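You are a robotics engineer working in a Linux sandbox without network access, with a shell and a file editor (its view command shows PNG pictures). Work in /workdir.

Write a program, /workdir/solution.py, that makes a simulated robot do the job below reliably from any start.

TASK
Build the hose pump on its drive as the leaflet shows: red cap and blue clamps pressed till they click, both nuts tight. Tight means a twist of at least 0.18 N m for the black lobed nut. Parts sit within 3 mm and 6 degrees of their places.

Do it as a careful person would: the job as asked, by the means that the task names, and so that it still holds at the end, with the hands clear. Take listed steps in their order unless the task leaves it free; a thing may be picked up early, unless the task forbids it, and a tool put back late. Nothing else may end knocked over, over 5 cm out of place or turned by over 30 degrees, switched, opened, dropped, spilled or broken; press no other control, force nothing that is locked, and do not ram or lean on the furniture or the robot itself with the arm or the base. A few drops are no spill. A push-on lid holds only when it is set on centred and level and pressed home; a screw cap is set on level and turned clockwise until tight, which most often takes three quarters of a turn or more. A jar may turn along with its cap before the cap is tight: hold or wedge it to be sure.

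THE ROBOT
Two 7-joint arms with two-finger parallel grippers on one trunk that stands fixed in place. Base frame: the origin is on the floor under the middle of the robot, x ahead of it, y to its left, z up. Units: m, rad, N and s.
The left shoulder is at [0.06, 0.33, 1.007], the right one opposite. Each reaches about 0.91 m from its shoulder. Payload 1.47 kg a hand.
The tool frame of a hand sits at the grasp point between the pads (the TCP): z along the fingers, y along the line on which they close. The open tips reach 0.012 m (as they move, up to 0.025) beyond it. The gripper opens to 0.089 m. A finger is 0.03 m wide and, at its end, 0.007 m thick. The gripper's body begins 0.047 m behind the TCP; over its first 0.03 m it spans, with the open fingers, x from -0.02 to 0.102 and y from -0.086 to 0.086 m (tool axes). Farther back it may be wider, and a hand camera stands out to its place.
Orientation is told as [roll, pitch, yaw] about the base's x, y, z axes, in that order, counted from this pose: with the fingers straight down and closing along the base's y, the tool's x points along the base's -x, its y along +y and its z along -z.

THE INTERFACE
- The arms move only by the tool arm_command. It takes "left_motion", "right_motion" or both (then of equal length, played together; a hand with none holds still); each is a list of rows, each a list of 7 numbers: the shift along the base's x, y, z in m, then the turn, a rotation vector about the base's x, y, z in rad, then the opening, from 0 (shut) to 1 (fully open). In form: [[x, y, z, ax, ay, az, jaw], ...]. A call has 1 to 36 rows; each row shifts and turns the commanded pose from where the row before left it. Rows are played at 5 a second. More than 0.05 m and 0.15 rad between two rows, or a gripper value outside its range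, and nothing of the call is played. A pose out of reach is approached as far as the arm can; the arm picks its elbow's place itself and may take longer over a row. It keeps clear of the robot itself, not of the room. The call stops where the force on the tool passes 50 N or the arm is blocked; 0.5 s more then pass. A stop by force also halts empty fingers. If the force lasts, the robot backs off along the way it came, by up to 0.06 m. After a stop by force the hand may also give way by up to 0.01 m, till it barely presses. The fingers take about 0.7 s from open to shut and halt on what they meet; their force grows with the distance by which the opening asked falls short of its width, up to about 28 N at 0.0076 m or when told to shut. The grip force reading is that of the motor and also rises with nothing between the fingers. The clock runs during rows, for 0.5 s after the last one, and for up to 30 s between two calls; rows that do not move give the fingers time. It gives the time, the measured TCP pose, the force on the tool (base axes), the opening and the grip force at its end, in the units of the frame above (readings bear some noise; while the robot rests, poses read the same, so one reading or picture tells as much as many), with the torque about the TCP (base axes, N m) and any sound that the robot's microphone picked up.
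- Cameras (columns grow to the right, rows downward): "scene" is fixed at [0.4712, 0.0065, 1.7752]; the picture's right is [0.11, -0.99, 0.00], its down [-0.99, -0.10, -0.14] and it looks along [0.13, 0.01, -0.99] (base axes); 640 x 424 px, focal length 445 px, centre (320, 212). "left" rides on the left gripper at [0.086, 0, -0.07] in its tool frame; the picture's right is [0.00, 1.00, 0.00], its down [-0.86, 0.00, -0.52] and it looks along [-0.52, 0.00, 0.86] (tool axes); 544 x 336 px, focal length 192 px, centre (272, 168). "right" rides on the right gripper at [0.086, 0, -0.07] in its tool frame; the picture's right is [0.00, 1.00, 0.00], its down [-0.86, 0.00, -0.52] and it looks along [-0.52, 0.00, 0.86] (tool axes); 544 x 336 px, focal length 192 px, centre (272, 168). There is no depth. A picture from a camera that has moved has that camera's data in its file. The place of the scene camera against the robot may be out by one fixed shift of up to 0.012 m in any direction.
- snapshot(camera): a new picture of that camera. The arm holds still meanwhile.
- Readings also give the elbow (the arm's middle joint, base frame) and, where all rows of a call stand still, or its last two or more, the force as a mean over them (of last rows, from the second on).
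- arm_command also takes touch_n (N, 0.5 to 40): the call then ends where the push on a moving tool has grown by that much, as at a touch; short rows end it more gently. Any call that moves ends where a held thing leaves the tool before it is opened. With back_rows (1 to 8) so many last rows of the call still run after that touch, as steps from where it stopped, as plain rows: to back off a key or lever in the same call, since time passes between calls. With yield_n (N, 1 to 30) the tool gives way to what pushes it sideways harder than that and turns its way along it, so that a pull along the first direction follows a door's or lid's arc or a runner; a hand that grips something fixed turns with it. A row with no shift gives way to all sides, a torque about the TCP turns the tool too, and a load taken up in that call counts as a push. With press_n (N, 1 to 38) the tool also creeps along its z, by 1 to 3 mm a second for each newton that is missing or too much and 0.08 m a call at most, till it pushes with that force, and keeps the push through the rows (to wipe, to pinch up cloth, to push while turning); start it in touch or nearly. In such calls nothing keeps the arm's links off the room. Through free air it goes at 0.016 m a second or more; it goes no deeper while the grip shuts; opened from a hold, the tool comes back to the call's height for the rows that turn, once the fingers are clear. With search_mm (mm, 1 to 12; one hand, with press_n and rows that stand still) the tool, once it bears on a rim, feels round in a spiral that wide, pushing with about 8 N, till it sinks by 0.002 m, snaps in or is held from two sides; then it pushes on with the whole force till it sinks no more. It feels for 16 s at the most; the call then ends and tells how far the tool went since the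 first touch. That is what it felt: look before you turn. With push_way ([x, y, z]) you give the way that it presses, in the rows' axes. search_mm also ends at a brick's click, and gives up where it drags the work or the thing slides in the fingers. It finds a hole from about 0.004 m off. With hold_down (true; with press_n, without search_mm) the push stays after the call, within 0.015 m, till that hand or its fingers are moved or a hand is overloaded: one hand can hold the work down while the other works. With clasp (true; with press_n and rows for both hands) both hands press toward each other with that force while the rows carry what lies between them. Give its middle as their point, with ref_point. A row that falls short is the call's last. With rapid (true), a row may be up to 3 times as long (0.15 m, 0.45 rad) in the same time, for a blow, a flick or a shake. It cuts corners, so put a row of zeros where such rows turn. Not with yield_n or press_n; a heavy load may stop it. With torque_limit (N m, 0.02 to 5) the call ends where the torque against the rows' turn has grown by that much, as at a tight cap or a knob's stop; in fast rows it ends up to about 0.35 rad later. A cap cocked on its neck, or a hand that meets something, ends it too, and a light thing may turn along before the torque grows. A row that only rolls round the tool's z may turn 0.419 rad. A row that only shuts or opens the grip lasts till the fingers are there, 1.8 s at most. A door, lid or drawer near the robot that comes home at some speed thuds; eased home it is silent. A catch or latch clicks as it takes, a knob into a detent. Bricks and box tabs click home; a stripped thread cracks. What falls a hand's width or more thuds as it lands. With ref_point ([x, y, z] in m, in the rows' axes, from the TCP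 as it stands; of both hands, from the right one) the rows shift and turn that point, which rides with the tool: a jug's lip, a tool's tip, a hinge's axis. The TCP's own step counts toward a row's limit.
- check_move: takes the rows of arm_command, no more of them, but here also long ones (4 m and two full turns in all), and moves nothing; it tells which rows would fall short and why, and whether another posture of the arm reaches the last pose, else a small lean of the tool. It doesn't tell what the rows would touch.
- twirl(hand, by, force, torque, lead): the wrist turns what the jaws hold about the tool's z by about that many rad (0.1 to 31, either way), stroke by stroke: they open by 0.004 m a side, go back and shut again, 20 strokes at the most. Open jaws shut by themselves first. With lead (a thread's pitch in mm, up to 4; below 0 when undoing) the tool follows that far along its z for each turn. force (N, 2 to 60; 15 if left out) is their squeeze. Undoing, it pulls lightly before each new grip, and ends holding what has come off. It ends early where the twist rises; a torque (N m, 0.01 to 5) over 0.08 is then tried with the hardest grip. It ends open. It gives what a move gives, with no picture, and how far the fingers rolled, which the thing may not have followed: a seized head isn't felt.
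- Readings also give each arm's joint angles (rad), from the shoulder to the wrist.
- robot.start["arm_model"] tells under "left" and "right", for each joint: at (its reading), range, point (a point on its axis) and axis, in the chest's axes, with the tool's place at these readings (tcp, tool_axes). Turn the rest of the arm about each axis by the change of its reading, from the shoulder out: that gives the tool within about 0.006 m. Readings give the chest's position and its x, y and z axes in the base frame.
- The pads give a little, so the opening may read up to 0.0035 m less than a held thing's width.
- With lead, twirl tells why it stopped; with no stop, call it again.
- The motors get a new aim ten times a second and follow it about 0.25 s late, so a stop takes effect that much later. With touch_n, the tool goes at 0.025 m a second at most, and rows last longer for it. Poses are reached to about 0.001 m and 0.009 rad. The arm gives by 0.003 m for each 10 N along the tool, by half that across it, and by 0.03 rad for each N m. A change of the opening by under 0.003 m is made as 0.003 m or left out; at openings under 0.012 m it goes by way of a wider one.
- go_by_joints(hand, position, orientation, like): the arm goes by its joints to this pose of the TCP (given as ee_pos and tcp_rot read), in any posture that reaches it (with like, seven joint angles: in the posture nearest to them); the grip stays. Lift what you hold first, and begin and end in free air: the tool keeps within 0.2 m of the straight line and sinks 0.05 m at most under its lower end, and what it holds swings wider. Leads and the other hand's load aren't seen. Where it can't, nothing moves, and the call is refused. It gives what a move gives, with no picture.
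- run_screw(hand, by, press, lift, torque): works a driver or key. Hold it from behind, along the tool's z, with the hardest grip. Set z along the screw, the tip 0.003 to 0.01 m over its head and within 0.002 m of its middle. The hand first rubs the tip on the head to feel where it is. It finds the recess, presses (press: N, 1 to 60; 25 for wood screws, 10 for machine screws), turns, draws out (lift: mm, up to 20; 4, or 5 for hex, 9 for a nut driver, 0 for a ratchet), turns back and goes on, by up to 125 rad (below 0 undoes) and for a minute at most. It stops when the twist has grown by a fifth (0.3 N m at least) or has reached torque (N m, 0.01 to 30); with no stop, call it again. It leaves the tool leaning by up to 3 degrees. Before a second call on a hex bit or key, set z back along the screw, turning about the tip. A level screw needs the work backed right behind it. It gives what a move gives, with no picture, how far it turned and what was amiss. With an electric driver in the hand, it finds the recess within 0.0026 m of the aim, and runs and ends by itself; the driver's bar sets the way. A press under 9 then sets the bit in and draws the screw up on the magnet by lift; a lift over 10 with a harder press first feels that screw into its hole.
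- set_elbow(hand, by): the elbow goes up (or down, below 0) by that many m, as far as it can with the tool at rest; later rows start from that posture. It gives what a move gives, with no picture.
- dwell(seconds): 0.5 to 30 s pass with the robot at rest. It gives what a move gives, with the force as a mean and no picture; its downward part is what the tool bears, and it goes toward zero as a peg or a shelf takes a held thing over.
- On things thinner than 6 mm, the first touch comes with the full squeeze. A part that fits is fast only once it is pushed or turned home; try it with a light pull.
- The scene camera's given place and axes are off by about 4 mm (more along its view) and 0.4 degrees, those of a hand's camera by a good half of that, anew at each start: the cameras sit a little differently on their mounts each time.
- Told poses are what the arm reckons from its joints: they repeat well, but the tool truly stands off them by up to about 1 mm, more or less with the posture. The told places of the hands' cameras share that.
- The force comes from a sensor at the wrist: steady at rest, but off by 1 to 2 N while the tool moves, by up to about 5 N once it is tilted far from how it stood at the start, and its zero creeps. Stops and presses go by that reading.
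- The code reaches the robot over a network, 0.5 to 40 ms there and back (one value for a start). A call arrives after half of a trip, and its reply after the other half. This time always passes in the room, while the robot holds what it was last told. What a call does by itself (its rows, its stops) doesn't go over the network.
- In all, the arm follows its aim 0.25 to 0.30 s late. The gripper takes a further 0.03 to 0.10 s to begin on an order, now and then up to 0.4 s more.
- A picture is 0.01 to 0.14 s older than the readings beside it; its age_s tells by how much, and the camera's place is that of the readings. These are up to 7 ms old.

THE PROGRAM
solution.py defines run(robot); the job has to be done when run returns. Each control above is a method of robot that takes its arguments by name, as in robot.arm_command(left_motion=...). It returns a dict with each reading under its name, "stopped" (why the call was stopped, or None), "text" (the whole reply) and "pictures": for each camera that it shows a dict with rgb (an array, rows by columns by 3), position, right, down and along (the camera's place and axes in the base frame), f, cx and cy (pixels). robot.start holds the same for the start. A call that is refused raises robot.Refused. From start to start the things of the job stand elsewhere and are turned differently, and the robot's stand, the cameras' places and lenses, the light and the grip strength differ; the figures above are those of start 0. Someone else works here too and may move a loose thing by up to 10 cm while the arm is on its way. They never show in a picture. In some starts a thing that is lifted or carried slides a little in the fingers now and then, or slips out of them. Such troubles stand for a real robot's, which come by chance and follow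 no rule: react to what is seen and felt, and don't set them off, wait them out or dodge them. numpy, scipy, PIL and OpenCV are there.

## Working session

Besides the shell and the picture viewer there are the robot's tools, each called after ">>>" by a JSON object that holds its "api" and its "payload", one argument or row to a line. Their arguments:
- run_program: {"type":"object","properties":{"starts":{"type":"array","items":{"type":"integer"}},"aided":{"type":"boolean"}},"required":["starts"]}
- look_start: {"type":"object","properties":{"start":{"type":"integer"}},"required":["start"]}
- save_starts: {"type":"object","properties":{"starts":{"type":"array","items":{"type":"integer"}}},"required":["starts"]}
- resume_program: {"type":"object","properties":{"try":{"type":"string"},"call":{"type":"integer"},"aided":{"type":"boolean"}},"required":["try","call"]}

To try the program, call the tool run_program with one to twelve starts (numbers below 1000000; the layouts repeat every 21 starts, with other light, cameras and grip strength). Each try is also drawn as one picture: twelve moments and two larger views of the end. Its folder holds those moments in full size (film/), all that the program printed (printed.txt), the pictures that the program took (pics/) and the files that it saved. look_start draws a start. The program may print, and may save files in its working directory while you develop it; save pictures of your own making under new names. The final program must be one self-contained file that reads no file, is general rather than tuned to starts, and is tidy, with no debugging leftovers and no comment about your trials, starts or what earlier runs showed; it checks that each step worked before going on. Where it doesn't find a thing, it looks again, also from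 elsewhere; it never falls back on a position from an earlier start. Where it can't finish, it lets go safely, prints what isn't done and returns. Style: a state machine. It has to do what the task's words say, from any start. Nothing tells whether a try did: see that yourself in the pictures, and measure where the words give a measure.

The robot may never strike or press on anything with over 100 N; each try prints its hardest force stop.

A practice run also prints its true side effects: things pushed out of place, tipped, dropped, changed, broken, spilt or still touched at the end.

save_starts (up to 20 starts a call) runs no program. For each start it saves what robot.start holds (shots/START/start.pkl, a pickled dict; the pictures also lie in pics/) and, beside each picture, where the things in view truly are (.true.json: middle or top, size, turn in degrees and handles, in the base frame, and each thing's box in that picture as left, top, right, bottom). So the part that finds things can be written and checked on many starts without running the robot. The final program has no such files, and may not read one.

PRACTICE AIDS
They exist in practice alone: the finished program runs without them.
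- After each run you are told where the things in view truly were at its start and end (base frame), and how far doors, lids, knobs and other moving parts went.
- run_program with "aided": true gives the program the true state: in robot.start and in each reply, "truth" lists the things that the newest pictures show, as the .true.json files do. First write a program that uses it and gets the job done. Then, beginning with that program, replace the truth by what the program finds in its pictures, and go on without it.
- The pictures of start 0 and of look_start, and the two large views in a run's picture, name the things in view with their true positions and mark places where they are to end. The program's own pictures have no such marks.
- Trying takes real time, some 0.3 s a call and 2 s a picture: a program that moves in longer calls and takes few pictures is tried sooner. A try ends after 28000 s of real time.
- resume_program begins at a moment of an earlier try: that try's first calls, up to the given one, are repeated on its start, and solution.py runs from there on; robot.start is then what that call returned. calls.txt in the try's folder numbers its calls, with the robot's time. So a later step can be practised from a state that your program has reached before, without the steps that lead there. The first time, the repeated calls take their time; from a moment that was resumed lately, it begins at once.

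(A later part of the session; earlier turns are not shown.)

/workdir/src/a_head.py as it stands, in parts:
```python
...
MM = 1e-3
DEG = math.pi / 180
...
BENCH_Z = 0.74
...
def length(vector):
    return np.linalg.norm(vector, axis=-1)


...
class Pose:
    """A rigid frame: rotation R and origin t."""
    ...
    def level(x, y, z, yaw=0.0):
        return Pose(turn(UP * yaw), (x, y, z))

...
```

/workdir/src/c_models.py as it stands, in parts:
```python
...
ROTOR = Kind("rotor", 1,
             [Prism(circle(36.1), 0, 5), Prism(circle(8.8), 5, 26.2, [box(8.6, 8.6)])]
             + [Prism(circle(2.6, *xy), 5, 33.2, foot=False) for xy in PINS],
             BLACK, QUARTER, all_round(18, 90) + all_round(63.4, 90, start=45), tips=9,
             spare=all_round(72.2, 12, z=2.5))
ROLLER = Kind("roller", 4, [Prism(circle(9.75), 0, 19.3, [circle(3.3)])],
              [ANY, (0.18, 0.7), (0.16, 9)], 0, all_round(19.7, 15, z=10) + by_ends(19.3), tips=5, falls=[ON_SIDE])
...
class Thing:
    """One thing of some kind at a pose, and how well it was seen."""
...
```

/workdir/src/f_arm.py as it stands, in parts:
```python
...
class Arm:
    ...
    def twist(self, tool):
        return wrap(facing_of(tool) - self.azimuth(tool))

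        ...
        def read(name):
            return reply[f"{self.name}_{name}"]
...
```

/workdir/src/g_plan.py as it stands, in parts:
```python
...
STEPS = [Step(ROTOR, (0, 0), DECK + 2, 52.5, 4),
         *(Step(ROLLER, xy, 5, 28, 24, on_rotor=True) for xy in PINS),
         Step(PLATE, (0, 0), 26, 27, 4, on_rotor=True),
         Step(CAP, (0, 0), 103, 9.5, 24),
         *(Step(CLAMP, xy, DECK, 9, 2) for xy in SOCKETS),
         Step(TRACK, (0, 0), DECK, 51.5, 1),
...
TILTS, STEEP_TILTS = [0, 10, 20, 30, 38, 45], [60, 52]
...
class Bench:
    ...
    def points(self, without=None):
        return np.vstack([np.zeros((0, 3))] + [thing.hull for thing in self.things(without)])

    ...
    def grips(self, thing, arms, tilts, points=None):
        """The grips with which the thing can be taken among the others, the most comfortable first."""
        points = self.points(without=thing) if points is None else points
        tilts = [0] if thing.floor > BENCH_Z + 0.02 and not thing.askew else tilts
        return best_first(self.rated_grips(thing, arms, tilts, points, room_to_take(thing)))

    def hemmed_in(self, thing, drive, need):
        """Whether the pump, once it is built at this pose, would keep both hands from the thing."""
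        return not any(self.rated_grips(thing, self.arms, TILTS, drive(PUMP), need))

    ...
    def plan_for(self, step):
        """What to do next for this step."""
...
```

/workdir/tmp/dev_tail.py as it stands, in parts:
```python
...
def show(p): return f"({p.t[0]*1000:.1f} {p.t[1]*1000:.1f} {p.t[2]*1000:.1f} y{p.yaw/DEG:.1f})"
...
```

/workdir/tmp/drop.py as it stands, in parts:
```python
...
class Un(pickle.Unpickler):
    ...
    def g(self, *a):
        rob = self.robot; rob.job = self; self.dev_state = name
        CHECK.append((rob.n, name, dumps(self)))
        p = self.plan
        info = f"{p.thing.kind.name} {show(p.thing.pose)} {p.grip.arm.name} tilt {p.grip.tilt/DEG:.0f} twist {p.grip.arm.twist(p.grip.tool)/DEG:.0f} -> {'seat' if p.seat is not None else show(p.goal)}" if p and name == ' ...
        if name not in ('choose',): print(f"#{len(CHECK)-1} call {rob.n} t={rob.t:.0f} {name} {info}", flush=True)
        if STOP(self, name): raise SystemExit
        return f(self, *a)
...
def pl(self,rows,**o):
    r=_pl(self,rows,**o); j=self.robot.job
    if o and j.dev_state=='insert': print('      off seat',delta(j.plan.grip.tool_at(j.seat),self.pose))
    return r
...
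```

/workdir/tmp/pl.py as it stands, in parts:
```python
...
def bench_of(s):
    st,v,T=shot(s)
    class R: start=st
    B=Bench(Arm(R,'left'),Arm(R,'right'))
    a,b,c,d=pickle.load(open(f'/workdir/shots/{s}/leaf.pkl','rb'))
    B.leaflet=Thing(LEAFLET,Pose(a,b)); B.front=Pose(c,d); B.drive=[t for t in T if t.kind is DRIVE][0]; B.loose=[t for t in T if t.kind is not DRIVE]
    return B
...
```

>>> {"api": "run_program", "payload": {
  "starts": [270,271,272,273,274,275,276,277,278,279,280,281]
}}

```text
start 270: the program ran to its end; ended at 1310 s after 527 calls; force stops 0; side effects: none; picture: runs/056_start270/film.png
truly, at the start (base frame, m): pump drive middle [0.663, 0.098, 0.796], turned 176.0 degrees; cream pump track middle [0.74, 0.381, 0.758], turned 145.0 degrees; black pump rotor middle [0.566, 0.235, 0.756], turned -122.0 degrees; orange roller middle [0.699, -0.227, 0.75], turned 158.0 degrees; orange roller middle [0.618, -0.035, 0.75], turned 113.0 degrees; orange roller middle [0.583, -0.119, 0.75], turned -138.0 degrees; orange roller middle [0.577, -0.196, 0.75], turned 135.0 degrees; silver rotor plate middle [0.572, 0.392, 0.749], turned 39.0 degrees; clear pump cover middle [0.802, -0.084, 0.754], turned -75.0 degrees; blue tube clamp middle [0.526, 0.022, 0.746], turned 107.0 degrees; black lobed nut middle [0.529, -0.094, 0.748], turned -151.0 degrees; blue tube clamp middle [0.636, -0.156, 0.746], turned 104.0 degrees; black lobed nut middle [0.669, -0.339, 0.748], turned -29.0 degrees; red rotor cap middle [0.818, 0.079, 0.747], turned -19.0 degrees
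truly, at the end (base frame, m): pump drive middle [0.632, 0.12, 0.796], turned 175.0 degrees; cream pump track middle [0.631, 0.109, 0.816], turned 175.0 degrees; black pump rotor middle [0.632, 0.116, 0.816], turned -94.0 degrees; clear pump cover middle [0.632, 0.109, 0.848], turned 176.0 degrees; blue tube clamp middle [0.607, 0.174, 0.815], turned 175.0 degrees; black lobed nut middle [0.569, 0.121, 0.848], turned 145.0 degrees; blue tube clamp middle [0.666, 0.169, 0.815], turned 176.0 degrees; black lobed nut middle [0.695, 0.111, 0.848], turned 77.0 degrees

start 271: the program ran to its end; ended at 1257 s after 510 calls; force stops 0; side effects: none; picture: runs/056_start271/film.png
truly, at the start (base frame, m): pump drive middle [0.72, 0.187, 0.796], turned 9.0 degrees; cream pump track middle [0.747, 0.374, 0.758], turned -133.0 degrees; black pump rotor middle [0.499, 0.162, 0.756], turned -139.0 degrees; orange roller middle [0.572, 0.272, 0.75], turned 18.0 degrees; orange roller middle [0.659, -0.232, 0.75], turned -80.0 degrees; orange roller middle [0.489, -0.059, 0.75], turned 27.0 degrees; orange roller middle [0.46, 0.062, 0.75], turned 71.0 degrees; silver rotor plate middle [0.598, 0.431, 0.749], turned 86.0 degrees; clear pump cover middle [0.713, -0.066, 0.754], turned -97.0 degrees; blue tube clamp middle [0.524, 0.027, 0.746], turned 123.0 degrees; black lobed nut middle [0.584, -0.192, 0.748], turned 156.0 degrees; blue tube clamp middle [0.557, -0.029, 0.746], turned 115.0 degrees; black lobed nut middle [0.657, 0.069, 0.748], turned -133.0 degrees; red rotor cap middle [0.795, 0.003, 0.747], turned 118.0 degrees
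truly, at the end (base frame, m): pump drive middle [0.657, 0.195, 0.796], turned 10.0 degrees; cream pump track middle [0.655, 0.207, 0.816], turned 10.0 degrees; black pump rotor middle [0.656, 0.199, 0.816], turned -81.0 degrees; orange roller middle [0.68, 0.182, 0.815], turned 22.0 degrees; silver rotor plate middle [0.656, 0.199, 0.834], turned 98.0 degrees; clear pump cover middle [0.656, 0.206, 0.848], turned 10.0 degrees; blue tube clamp middle [0.695, 0.149, 0.815], turned -170.0 degrees; black lobed nut middle [0.594, 0.188, 0.848], turned 124.0 degrees; blue tube clamp middle [0.636, 0.139, 0.815], turned -170.0 degrees; black lobed nut middle [0.718, 0.209, 0.848], turned -167.0 degrees

start 272: the program ran to its end; ended at 1246 s after 497 calls; force stops 0; side effects: none; picture: runs/056_start272/film.png
truly, at the start (base frame, m): pump drive middle [0.693, 0.065, 0.796], turned -21.0 degrees; cream pump track middle [0.713, 0.287, 0.758], turned 132.0 degrees; black pump rotor middle [0.525, 0.317, 0.756], turned 114.0 degrees; orange roller middle [0.465, -0.151, 0.75], turned 142.0 degrees; orange roller middle [0.526, 0.18, 0.75], turned 42.0 degrees; orange roller middle [0.494, -0.059, 0.75], turned -114.0 degrees; orange roller middle [0.569, -0.102, 0.75], turned -26.0 degrees; silver rotor plate middle [0.7, 0.486, 0.749], turned -13.0 degrees; clear pump cover middle [0.647, -0.196, 0.754], turned 164.0 degrees; blue tube clamp middle [0.638, -0.086, 0.746], turned -39.0 degrees; black lobed nut middle [0.557, 0.001, 0.748], turned -16.0 degrees; blue tube clamp middle [0.469, -0.201, 0.746], turned 96.0 degrees; black lobed nut middle [0.473, -0.289, 0.748], turned 122.0 degrees; red rotor cap middle [0.582, -0.375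, 0.747], turned 84.0 degrees
truly, at the end (base frame, m): pump drive middle [0.63, 0.09, 0.796], turned -20.0 degrees; cream pump track middle [0.634, 0.1, 0.816], turned -20.0 degrees; black pump rotor middle [0.631, 0.094, 0.816], turned 162.0 degrees; orange roller middle [0.644, 0.068, 0.815], turned 101.0 degrees; orange roller middle [0.605, 0.08, 0.815], turned -31.0 degrees; silver rotor plate middle [0.631, 0.094, 0.834], turned -108.0 degrees; clear pump cover middle [0.633, 0.1, 0.848], turned -20.0 degrees; blue tube clamp middle [0.64, 0.031, 0.815], turned -20.0 degrees; black lobed nut middle [0.69, 0.072, 0.848], turned -24.0 degrees; blue tube clamp middle [0.584, 0.051, 0.815], turned 160.0 degrees; black lobed nut middle [0.571, 0.115, 0.848], turned -150.0 degrees
Setback: the fingers missed the roller.

start 273: the program ran to its end; ended at 1389 s after 544 calls; force stops 0; side effects: none; picture: runs/056_start273/film.png
truly, at the start (base frame, m): pump drive middle [0.697, 0.117, 0.796], turned -92.0 degrees; cream pump track middle [0.718, 0.319, 0.758], turned 80.0 degrees; black pump rotor middle [0.557, 0.184, 0.756], turned -24.0 degrees; orange roller middle [0.712, -0.026, 0.75], turned -21.0 degrees; orange roller middle [0.575, -0.103, 0.75], turned 171.0 degrees; orange roller middle [0.553, -0.339, 0.75], turned 89.0 degrees; orange roller middle [0.539, -0.017, 0.75], turned 14.0 degrees; silver rotor plate middle [0.566, 0.321, 0.749], turned -64.0 degrees; clear pump cover middle [0.822, -0.11, 0.754], turned 78.0 degrees; blue tube clamp middle [0.696, -0.239, 0.746], turned 123.0 degrees; black lobed nut middle [0.546, -0.198, 0.748], turned -66.0 degrees; blue tube clamp middle [0.564, 0.041, 0.746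], turned 18.0 degrees; black lobed nut middle [0.569, 0.102, 0.748], turned 102.0 degrees; red rotor cap middle [0.621, -0.004, 0.747], turned -52.0 degrees
truly, at the end (base frame, m): pump drive middle [0.675, 0.13, 0.796], turned -91.0 degrees; cream pump track middle [0.687, 0.13, 0.816], turned -91.0 degrees; orange roller middle [0.657, 0.149, 0.815], turned 60.0 degrees; clear pump cover middle [0.687, 0.13, 0.848], turned -91.0 degrees; blue tube clamp middle [0.624, 0.161, 0.815], turned 89.0 degrees; black lobed nut middle [0.681, 0.193, 0.848], turned -60.0 degrees; blue tube clamp middle [0.623, 0.101, 0.815], turned -91.0 degrees; black lobed nut middle [0.678, 0.067, 0.848], turned -120.0 degrees
Setback: the part slipped out of the fingers.

start 274: the program ran to its end; ended at 595 s after 224 calls; force stops 0; side effects: none; picture: runs/056_start274/film.png
truly, at the start (base frame, m): pump drive middle [0.658, 0.078, 0.796], turned -175.0 degrees; cream pump track middle [0.776, 0.299, 0.758], turned -89.0 degrees; black pump rotor middle [0.67, 0.261, 0.756], turned -1.0 degrees; orange roller middle [0.669, -0.055, 0.75], turned -55.0 degrees; orange roller middle [0.581, -0.311, 0.75], turned -151.0 degrees; orange roller middle [0.775, -0.199, 0.75], turned -82.0 degrees; orange roller middle [0.775, 0.068, 0.75], turned -148.0 degrees; silver rotor plate middle [0.759, 0.451, 0.749], turned -142.0 degrees; clear pump cover middle [0.847, -0.084, 0.754], turned -166.0 degrees; blue tube clamp middle [0.741, -0.315, 0.746], turned 127.0 degrees; black lobed nut middle [0.574, -0.238, 0.748], turned -21.0 degrees; blue tube clamp middle [0.726, -0.178, 0.746], turned 146.0 degrees; black lobed nut middle [0.668, -0.154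, 0.748], turned 169.0 degrees; red rotor cap middle [0.737, -0.252, 0.747], turned 132.0 degrees
truly, at the end (base frame, m): pump drive middle [0.626, 0.101, 0.796], turned -175.0 degrees; cream pump track middle [0.776, 0.299, 0.758], turned -89.0 degrees; black pump rotor middle [0.627, 0.097, 0.816], turned 7.0 degrees; orange roller middle [0.604, 0.115, 0.815], turned -78.0 degrees; orange roller middle [0.609, 0.074, 0.815], turned -40.0 degrees; orange roller middle [0.649, 0.079, 0.815], turned -76.0 degrees; orange roller middle [0.865, 0.039, 0.75], turned -145.0 degrees; silver rotor plate middle [0.759, 0.451, 0.749], turned -142.0 degrees; clear pump cover middle [0.847, -0.084, 0.754], turned -166.0 degrees; blue tube clamp middle [0.741, -0.315, 0.746], turned 127.0 degrees; black lobed nut middle [0.574, -0.238, 0.748], turned -21.0 degrees; blue tube clamp middle [0.726, -0.178, 0.746], turned 146.0 degrees; black lobed nut middle [0.668, -0.154, 0.748], turned 169.0 degrees; red rotor cap middle [0.737, -0.252, 0.747], turned 132.0 degrees
Setback: no way is found to fetch the roller.
Setback: no way is found to fetch the roller.
Setback: no way is found to fetch the roller.
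Setback: no way is found to fetch the roller.
Not done: roller, plate, cap, clamp, clamp, track, cover, nut, nut

start 275: the program ran to its end; ended at 1173 s after 453 calls; force stops 0; side effects: none; picture: runs/056_start275/film.png
truly, at the start (base frame, m): pump drive middle [0.697, 0.123, 0.796], turned 91.0 degrees; cream pump track middle [0.695, 0.363, 0.758], turned -179.0 degrees; black pump rotor middle [0.568, 0.487, 0.756], turned 13.0 degrees; orange roller middle [0.557, -0.056, 0.75], turned 61.0 degrees; orange roller middle [0.529, 0.156, 0.75], turned 150.0 degrees; orange roller middle [0.544, 0.091, 0.75], turned -93.0 degrees; orange roller middle [0.618, -0.03, 0.75], turned -164.0 degrees; silver rotor plate middle [0.534, 0.378, 0.749], turned 119.0 degrees; clear pump cover middle [0.868, -0.131, 0.754], turned -50.0 degrees; blue tube clamp middle [0.456, 0.066, 0.746], turned 22.0 degrees; black lobed nut middle [0.6, -0.203, 0.748], turned 59.0 degrees; blue tube clamp middle [0.5, -0.132, 0.746], turned -45.0 degrees; black lobed nut middle [0.478, -0.226, 0.748], turned 135.0 degrees; red rotor cap middle [0.585, 0.067, 0.747], turned 49.0 degrees
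truly, at the end (base frame, m): pump drive middle [0.648, 0.176, 0.796], turned 87.0 degrees; cream pump track middle [0.636, 0.176, 0.816], turned 87.0 degrees; black pump rotor middle [0.644, 0.176, 0.816], turned 2.0 degrees; clear pump cover middle [0.637, 0.177, 0.848], turned 87.0 degrees; blue tube clamp middle [0.701, 0.204, 0.815], turned 87.0 degrees; black lobed nut middle [0.641, 0.113, 0.848], turned 57.0 degrees; blue tube clamp middle [0.698, 0.144, 0.815], turned 87.0 degrees; black lobed nut middle [0.647, 0.239, 0.848], turned 163.0 degrees

start 276: the program ran to its end; ended at 1178 s after 465 calls; force stops 0; side effects: none; picture: runs/056_start276/film.png
truly, at the start (base frame, m): pump drive middle [0.595, 0.235, 0.796], turned -174.0 degrees; cream pump track middle [0.713, 0.519, 0.758], turned -82.0 degrees; black pump rotor middle [0.813, 0.121, 0.756], turned -40.0 degrees; orange roller middle [0.533, -0.25, 0.75], turned 105.0 degrees; orange roller middle [0.728, 0.314, 0.75], turned -29.0 degrees; orange roller middle [0.719, 0.006, 0.75], turned -35.0 degrees; orange roller middle [0.772, 0.278, 0.75], turned 146.0 degrees; silver rotor plate middle [0.546, 0.478, 0.749], turned -43.0 degrees; clear pump cover middle [0.78, -0.169, 0.754], turned -99.0 degrees; blue tube clamp middle [0.643, -0.11, 0.746], turned -108.0 degrees; black lobed nut middle [0.539, -0.001, 0.748], turned -136.0 degrees; blue tube clamp middle [0.615, 0.037, 0.746], turned -18.0 degrees; black lobed nut middle [0.608, -0.187, 0.748], turned -174.0 degrees; red rotor cap middle [0.716, 0.096, 0.747], turned 35.0 degrees
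truly, at the end (base frame, m): pump drive middle [0.595, 0.235, 0.796], turned -174.0 degrees; cream pump track middle [0.596, 0.224, 0.816], turned -174.0 degrees; black pump rotor middle [0.595, 0.231, 0.816], turned -86.0 degrees; clear pump cover middle [0.596, 0.224, 0.848], turned -174.0 degrees; blue tube clamp middle [0.619, 0.29, 0.815], turned 6.0 degrees; black lobed nut middle [0.533, 0.224, 0.848], turned 160.0 degrees; blue tube clamp middle [0.56, 0.284, 0.815], turned 6.0 degrees; black lobed nut middle [0.658, 0.237, 0.848], turned -66.0 degrees

start 277: the program ran to its end; ended at 1254 s after 495 calls; force stops 0; side effects: none; picture: runs/056_start277/film.png
truly, at the start (base frame, m): pump drive middle [0.711, 0.148, 0.796], turned -84.0 degrees; cream pump track middle [0.681, 0.36, 0.758], turned 93.0 degrees; black pump rotor middle [0.538, 0.084, 0.756], turned 16.0 degrees; orange roller middle [0.836, 0.265, 0.75], turned 175.0 degrees; orange roller middle [0.668, -0.334, 0.75], turned 3.0 degrees; orange roller middle [0.526, 0.202, 0.75], turned -15.0 degrees; orange roller middle [0.582, 0.001, 0.75], turned -85.0 degrees; silver rotor plate middle [0.562, 0.46, 0.749], turned -179.0 degrees; clear pump cover middle [0.77, -0.083, 0.754], turned 120.0 degrees; blue tube clamp middle [0.551, -0.141, 0.746], turned -85.0 degrees; black lobed nut middle [0.885, -0.094, 0.748], turned 156.0 degrees; blue tube clamp middle [0.581, -0.216, 0.746], turned -170.0 degrees; black lobed nut middle [0.609, -0.098, 0.748], turned 22.0 degrees; red rotor cap middle [0.709, 0.031, 0.747], turned -180.0 degrees
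truly, at the end (base frame, m): pump drive middle [0.679, 0.159, 0.796], turned -85.0 degrees; cream pump track middle [0.691, 0.16, 0.816], turned -84.0 degrees; clear pump cover middle [0.69, 0.16, 0.848], turned -85.0 degrees; blue tube clamp middle [0.63, 0.124, 0.815], turned 95.0 degrees; black lobed nut middle [0.689, 0.097, 0.848], turned 88.0 degrees; blue tube clamp middle [0.624, 0.184, 0.815], turned 95.0 degrees; black lobed nut middle [0.677, 0.222, 0.848], turned 20.0 degrees

start 278: the program ran to its end; ended at 1416 s after 544 calls; force stops 0; side effects: none; picture: runs/056_start278/film.png
truly, at the start (base frame, m): pump drive middle [0.674, 0.054, 0.796], turned -93.0 degrees; cream pump track middle [0.761, 0.4, 0.758], turned 53.0 degrees; black pump rotor middle [0.566, 0.209, 0.756], turned 88.0 degrees; orange roller middle [0.644, 0.229, 0.75], turned 92.0 degrees; orange roller middle [0.797, -0.3, 0.75], turned -47.0 degrees; orange roller middle [0.613, -0.098, 0.75], turned 157.0 degrees; orange roller middle [0.649, -0.182, 0.75], turned -61.0 degrees; silver rotor plate middle [0.508, 0.097, 0.749], turned -150.0 degrees; clear pump cover middle [0.811, -0.136, 0.754], turned -149.0 degrees; blue tube clamp middle [0.51, -0.221, 0.746], turned 45.0 degrees; black lobed nut middle [0.697, -0.343, 0.748], turned 26.0 degrees; blue tube clamp middle [0.57, -0.327, 0.746], turned 25.0 degrees; black lobed nut middle [0.567, -0.001, 0.748], turned 138.0 degrees; red rotor cap middle [0.681, -0.091, 0.747], turned 153.0 degrees
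truly, at the end (base frame, m): pump drive middle [0.651, 0.076, 0.796], turned -93.0 degrees; cream pump track middle [0.663, 0.075, 0.816], turned -93.0 degrees; orange roller middle [0.636, 0.098, 0.815], turned 104.0 degrees; clear pump cover middle [0.662, 0.076, 0.848], turned -93.0 degrees; blue tube clamp middle [0.597, 0.05, 0.815], turned -93.0 degrees; black lobed nut middle [0.659, 0.139, 0.848], turned 47.0 degrees; blue tube clamp middle [0.601, 0.11, 0.815], turned -93.0 degrees; black lobed nut middle [0.651, 0.013, 0.848], turned 131.0 degrees
Setback: the part slipped out of the fingers.

start 279: the program ran to its end; ended at 1332 s after 532 calls; force stops 0; side effects: none; picture: runs/056_start279/film.png
truly, at the start (base frame, m): pump drive middle [0.766, 0.235, 0.796], turned -89.0 degrees; cream pump track middle [0.869, 0.464, 0.758], turned -20.0 degrees; black pump rotor middle [0.687, 0.39, 0.756], turned -25.0 degrees; orange roller middle [0.588, 0.104, 0.75], turned -98.0 degrees; orange roller middle [0.571, -0.032, 0.75], turned 55.0 degrees; orange roller middle [0.57, 0.208, 0.75], turned -4.0 degrees; orange roller middle [0.723, 0.058, 0.75], turned 34.0 degrees; silver rotor plate middle [0.581, 0.412, 0.749], turned -172.0 degrees; clear pump cover middle [0.674, -0.099, 0.754], turned -69.0 degrees; blue tube clamp middle [0.574, 0.259, 0.746], turned 180.0 degrees; black lobed nut middle [0.567, -0.154, 0.748], turned 104.0 degrees; blue tube clamp middle [0.784, 0.004, 0.746], turned 103.0 degrees; black lobed nut middle [0.637, 0.19, 0.748], turned 137.0 degrees; red rotor cap middle [0.715, 0.114, 0.747], turned -79.0 degrees
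truly, at the end (base frame, m): pump drive middle [0.708, 0.247, 0.796], turned -88.0 degrees; cream pump track middle [0.72, 0.247, 0.816], turned -89.0 degrees; clear pump cover middle [0.719, 0.247, 0.848], turned -88.0 degrees; blue tube clamp middle [0.657, 0.215, 0.815], turned 92.0 degrees; black lobed nut middle [0.71, 0.31, 0.848], turned 104.0 degrees; blue tube clamp middle [0.655, 0.275, 0.815], turned 92.0 degrees; black lobed nut middle [0.714, 0.184, 0.848], turned 143.0 degrees

start 280: the program ran to its end; ended at 1342 s after 528 calls; force stops 0; side effects: none; picture: runs/056_start280/film.png
truly, at the start (base frame, m): pump drive middle [0.717, 0.156, 0.796], turned -10.0 degrees; cream pump track middle [0.777, 0.403, 0.758], turned 47.0 degrees; black pump rotor middle [0.549, 0.124, 0.756], turned 31.0 degrees; orange roller middle [0.64, -0.303, 0.75], turned 174.0 degrees; orange roller middle [0.808, -0.021, 0.75], turned -171.0 degrees; orange roller middle [0.604, 0.005, 0.75], turned -140.0 degrees; orange roller middle [0.622, -0.047, 0.75], turned 158.0 degrees; silver rotor plate middle [0.623, 0.342, 0.749], turned -180.0 degrees; clear pump cover middle [0.711, -0.18, 0.754], turned -33.0 degrees; blue tube clamp middle [0.566, -0.255, 0.746], turned -15.0 degrees; black lobed nut middle [0.604, -0.375, 0.748], turned 34.0 degrees; blue tube clamp middle [0.729, -0.023, 0.746], turned -25.0 degrees; black lobed nut middle [0.82, -0.356, 0.748], turned -14.0 degrees; red rotor cap middle [0.539, 0.021, 0.747], turned 107.0 degrees
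truly, at the end (base frame, m): pump drive middle [0.65, 0.159, 0.796], turned -9.0 degrees; cream pump track middle [0.653, 0.17, 0.816], turned -8.0 degrees; black pump rotor middle [0.651, 0.163, 0.816], turned 82.0 degrees; orange roller middle [0.669, 0.14, 0.815], turned 120.0 degrees; silver rotor plate middle [0.651, 0.163, 0.834], turned 173.0 degrees; clear pump cover middle [0.652, 0.171, 0.848], turned -8.0 degrees; blue tube clamp middle [0.613, 0.112, 0.815], turned -8.0 degrees; black lobed nut middle [0.713, 0.154, 0.848], turned 17.0 degrees; blue tube clamp middle [0.672, 0.103, 0.815], turned 172.0 degrees; black lobed nut middle [0.589, 0.173, 0.848], turned 125.0 degrees

start 281: the program ran to its end; ended at 1204 s after 484 calls; force stops 0; side effects: none; picture: runs/056_start281/film.png
truly, at the start (base frame, m): pump drive middle [0.689, 0.232, 0.796], turned -173.0 degrees; cream pump track middle [0.693, 0.512, 0.758], turned -13.0 degrees; black pump rotor middle [0.485, 0.434, 0.756], turned 110.0 degrees; orange roller middle [0.496, -0.077, 0.75], turned -107.0 degrees; orange roller middle [0.584, -0.156, 0.75], turned -1.0 degrees; orange roller middle [0.555, 0.234, 0.75], turned 22.0 degrees; orange roller middle [0.569, 0.371, 0.75], turned 111.0 degrees; silver rotor plate middle [0.551, 0.554, 0.749], turned 87.0 degrees; clear pump cover middle [0.661, -0.021, 0.754], turned -138.0 degrees; blue tube clamp middle [0.48, 0.028, 0.746], turned 163.0 degrees; black lobed nut middle [0.529, -0.018, 0.748], turned -177.0 degrees; blue tube clamp middle [0.791, 0.077, 0.746], turned -12.0 degrees; black lobed nut middle [0.569, 0.119, 0.748], turned 19.0 degrees; red rotor cap middle [0.54, 0.277, 0.747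], turned -34.0 degrees
truly, at the end (base frame, m): pump drive middle [0.659, 0.246, 0.796], turned -174.0 degrees; cream pump track middle [0.66, 0.234, 0.816], turned -174.0 degrees; black pump rotor middle [0.66, 0.242, 0.816], turned 94.0 degrees; clear pump cover middle [0.661, 0.234, 0.848], turned -173.0 degrees; blue tube clamp middle [0.624, 0.294, 0.815], turned -174.0 degrees; black lobed nut middle [0.722, 0.249, 0.848], turned -92.0 degrees; blue tube clamp middle [0.683, 0.301, 0.815], turned 5.0 degrees; black lobed nut middle [0.597, 0.235, 0.848], turned -3.0 degrees
```

View /workdir/runs/056_start274/film.png

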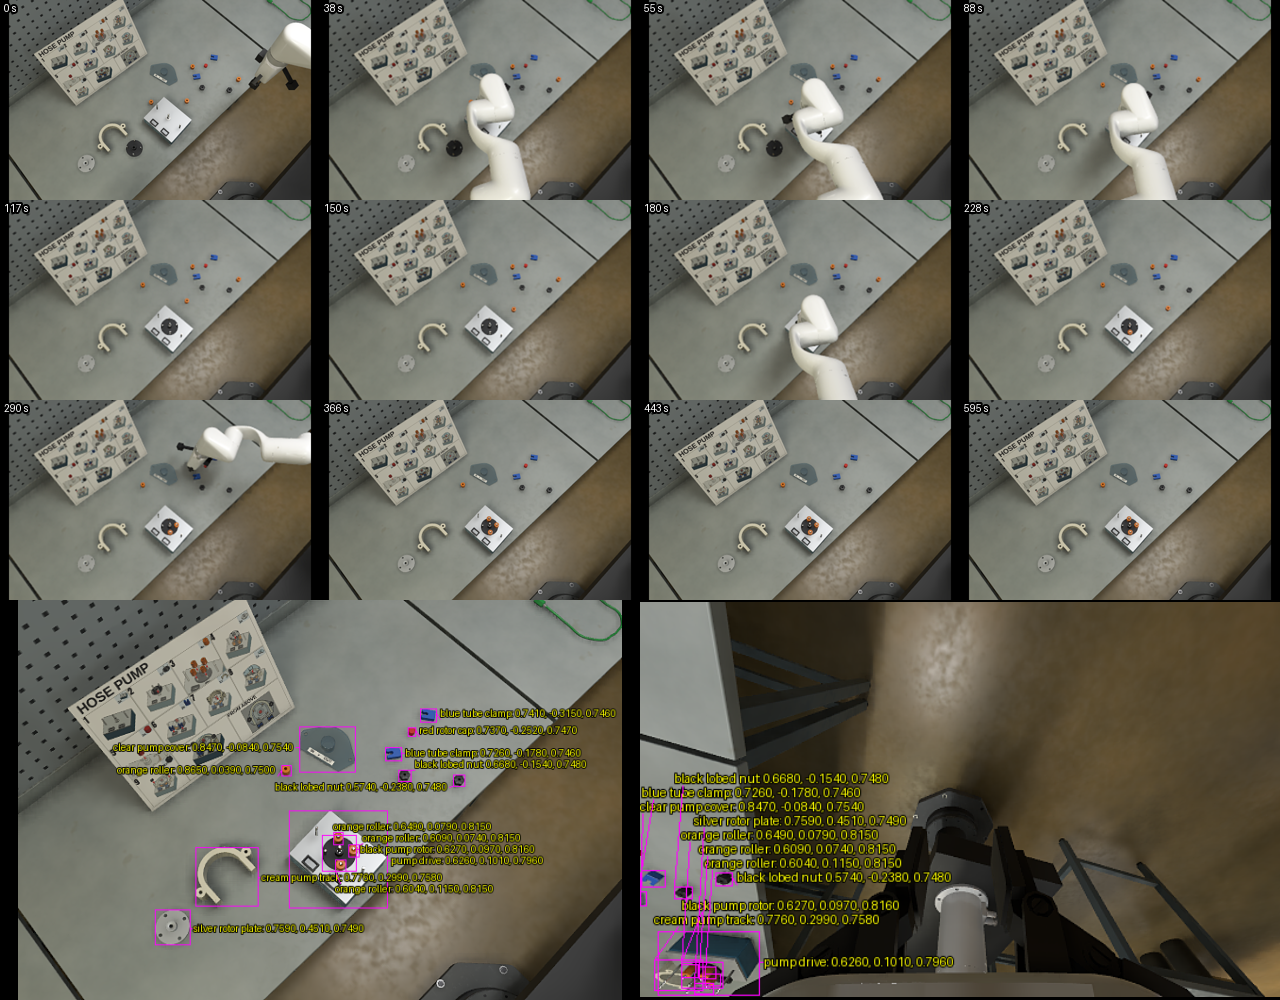

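```bash
cd /workdir; ls runs/056_start274/pics | grep png | tr '\n' ' '; cat > tmp/c5.py <<'E'
exec(open('/workdir/tmp/pl.py').read())
B=bench_of(274%21)
B.drive.pose=Pose.level(.6265,.097,BENCH_Z,-175*DEG)
for t in B.loose: print(t.kind.name,show(t.pose))
ro=[t for t in B.loose if t.kind is ROLLER]
B.loose=[t for t in B.loose if t.kind not in (ROLLER,ROTOR)]
for s in STEPS[:4]: B.built[s]=s.seats[0]
n=Thing(ROLLER,Pose.level(.865,.039,BENCH_Z)); B.loose.append(n)
print('leaflet',show(B.leaflet.pose),'gap',length(B.leaflet.hull-n.middle).min())
print('plan',B.plan_for(STEPS[4]))
print('hemmed',B.hemmed_in(n,B.drive.pose,6*MM))
for name,pts in [('all',B.points(without=n)),('no pump',np.vstack([t.hull for t in [B.leaflet]+B.loose[:-1]])),('leaflet',B.leaflet.hull),('none',np.zeros((0,3)))]:
    print(name,[(g.arm.name[0],round(g.tilt/DEG),round(g.arm.twist(g.tool)/DEG)) for g in B.grips(n,B.arms,TILTS+STEEP_TILTS,pts)][:30])
E
python tmp/c5.py
```

```text
000_left.png 000_right.png 000_scene.png 004_scene.png 007_left.png 009_left.png 011_left.png 014_left.png 016_left.png 027_left.png 029_left.png 033_left.png 035_left.png 038_left.png 040_left.png 045_left.png 048_left.png 050_left.png 055_left.png 057_left.png 062_left.png 070_right.png 072_right.png 074_right.png 079_right.png 081_right.png 092_left.png 094_left.png 098_left.png 101_left.png 103_left.png 107_left.png 109_left.png 114_left.png 120_right.png 122_right.png 126_right.png 129_right.png 138_left.png 140_left.png 145_left.png 147_left.png 149_left.png 153_left.png 156_left.png 160_left.png 166_right.png 168_right.png 173_right.png 175_right.png 183_left.png 185_left.png 189_left.png 192_left.png 194_left.png 198_left.png 200_left.png 204_left.png 209_scene.png 211_left.png 213_left.png 215_left.png 218_left.png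 220_left.png 222_left.png 227_scene.png 229_left.png 231_left.png 233_left.png 236_left.png 238_left.png 240_left.png 244_scene.png 246_left.png 248_left.png 250_left.png 253_left.png 255_left.png 257_left.png track (768.7 298.9 740.0 y-89.0)
rotor (670.0 261.0 740.0 y-1.0)
roller (669.0 -55.0 740.0 y-55.0)
roller (581.0 -311.0 740.0 y-151.0)
roller (775.0 -199.0 740.0 y-82.0)
roller (775.0 68.0 740.0 y-148.0)
plate (759.0 451.0 740.0 y-142.0)
cover (845.2 -76.7 740.0 y-166.0)
clamp (741.0 -315.0 740.0 y-53.0)
nut (574.0 -238.0 740.0 y-21.0)
clamp (726.0 -178.0 740.0 y-34.0)
nut (668.0 -154.0 740.0 y169.0)
cap (737.0 -252.0 740.0 y132.0)
leaflet (999.4 123.2 740.0 y-2.3) gap 0.13552100326238006
plan None
hemmed True
all []
no pump [('l', 52, -25), ('l', 45, 20), ('l', 60, 35)]
leaflet [('l', 52, -25), ('l', 45, 20), ('l', 60, 35)]
none [('l', 52, -25), ('l', 45, 20), ('l', 60, 35)]
```

```bash
cd /workdir && cmp solution.py tmp/final_056.py && echo same && wc -l solution.py src/*.py && ls runs | tail -15 && ls runs/056_start274 runs/056_start274/film && cat runs/056_start274/printed.txt && python tmp/tidy.py
```

```text
same
  2013 solution.py
   106 src/a_head.py
   113 src/b_shapes.py
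   190 src/c_models.py
   165 src/d_fit.py
   216 src/e_find.py
   310 src/f_arm.py
   429 src/g_plan.py
   484 src/h_job.py
  4026 total
055_start230
055_start231
055_start232
056_start270
056_start271
056_start272
056_start273
056_start274
056_start275
056_start276
056_start277
056_start278
056_start279
056_start280
056_start281
runs/056_start274:
calls.txt
film
film.png
pics
printed.txt
solution.py

runs/056_start274/film:
00_0s.png
01_38s.png
02_55s.png
03_88s.png
04_117s.png
05_150s.png
06_180s.png
07_228s.png
08_290s.png
09_366s.png
10_443s.png
11_595s.png
Setback: no way is found to fetch the roller.
Setback: no way is found to fetch the roller.
Setback: no way is found to fetch the roller.
Setback: no way is found to fetch the roller.
Not done: roller, plate, cap, clamp, clamp, track, cover, nut, nut
```

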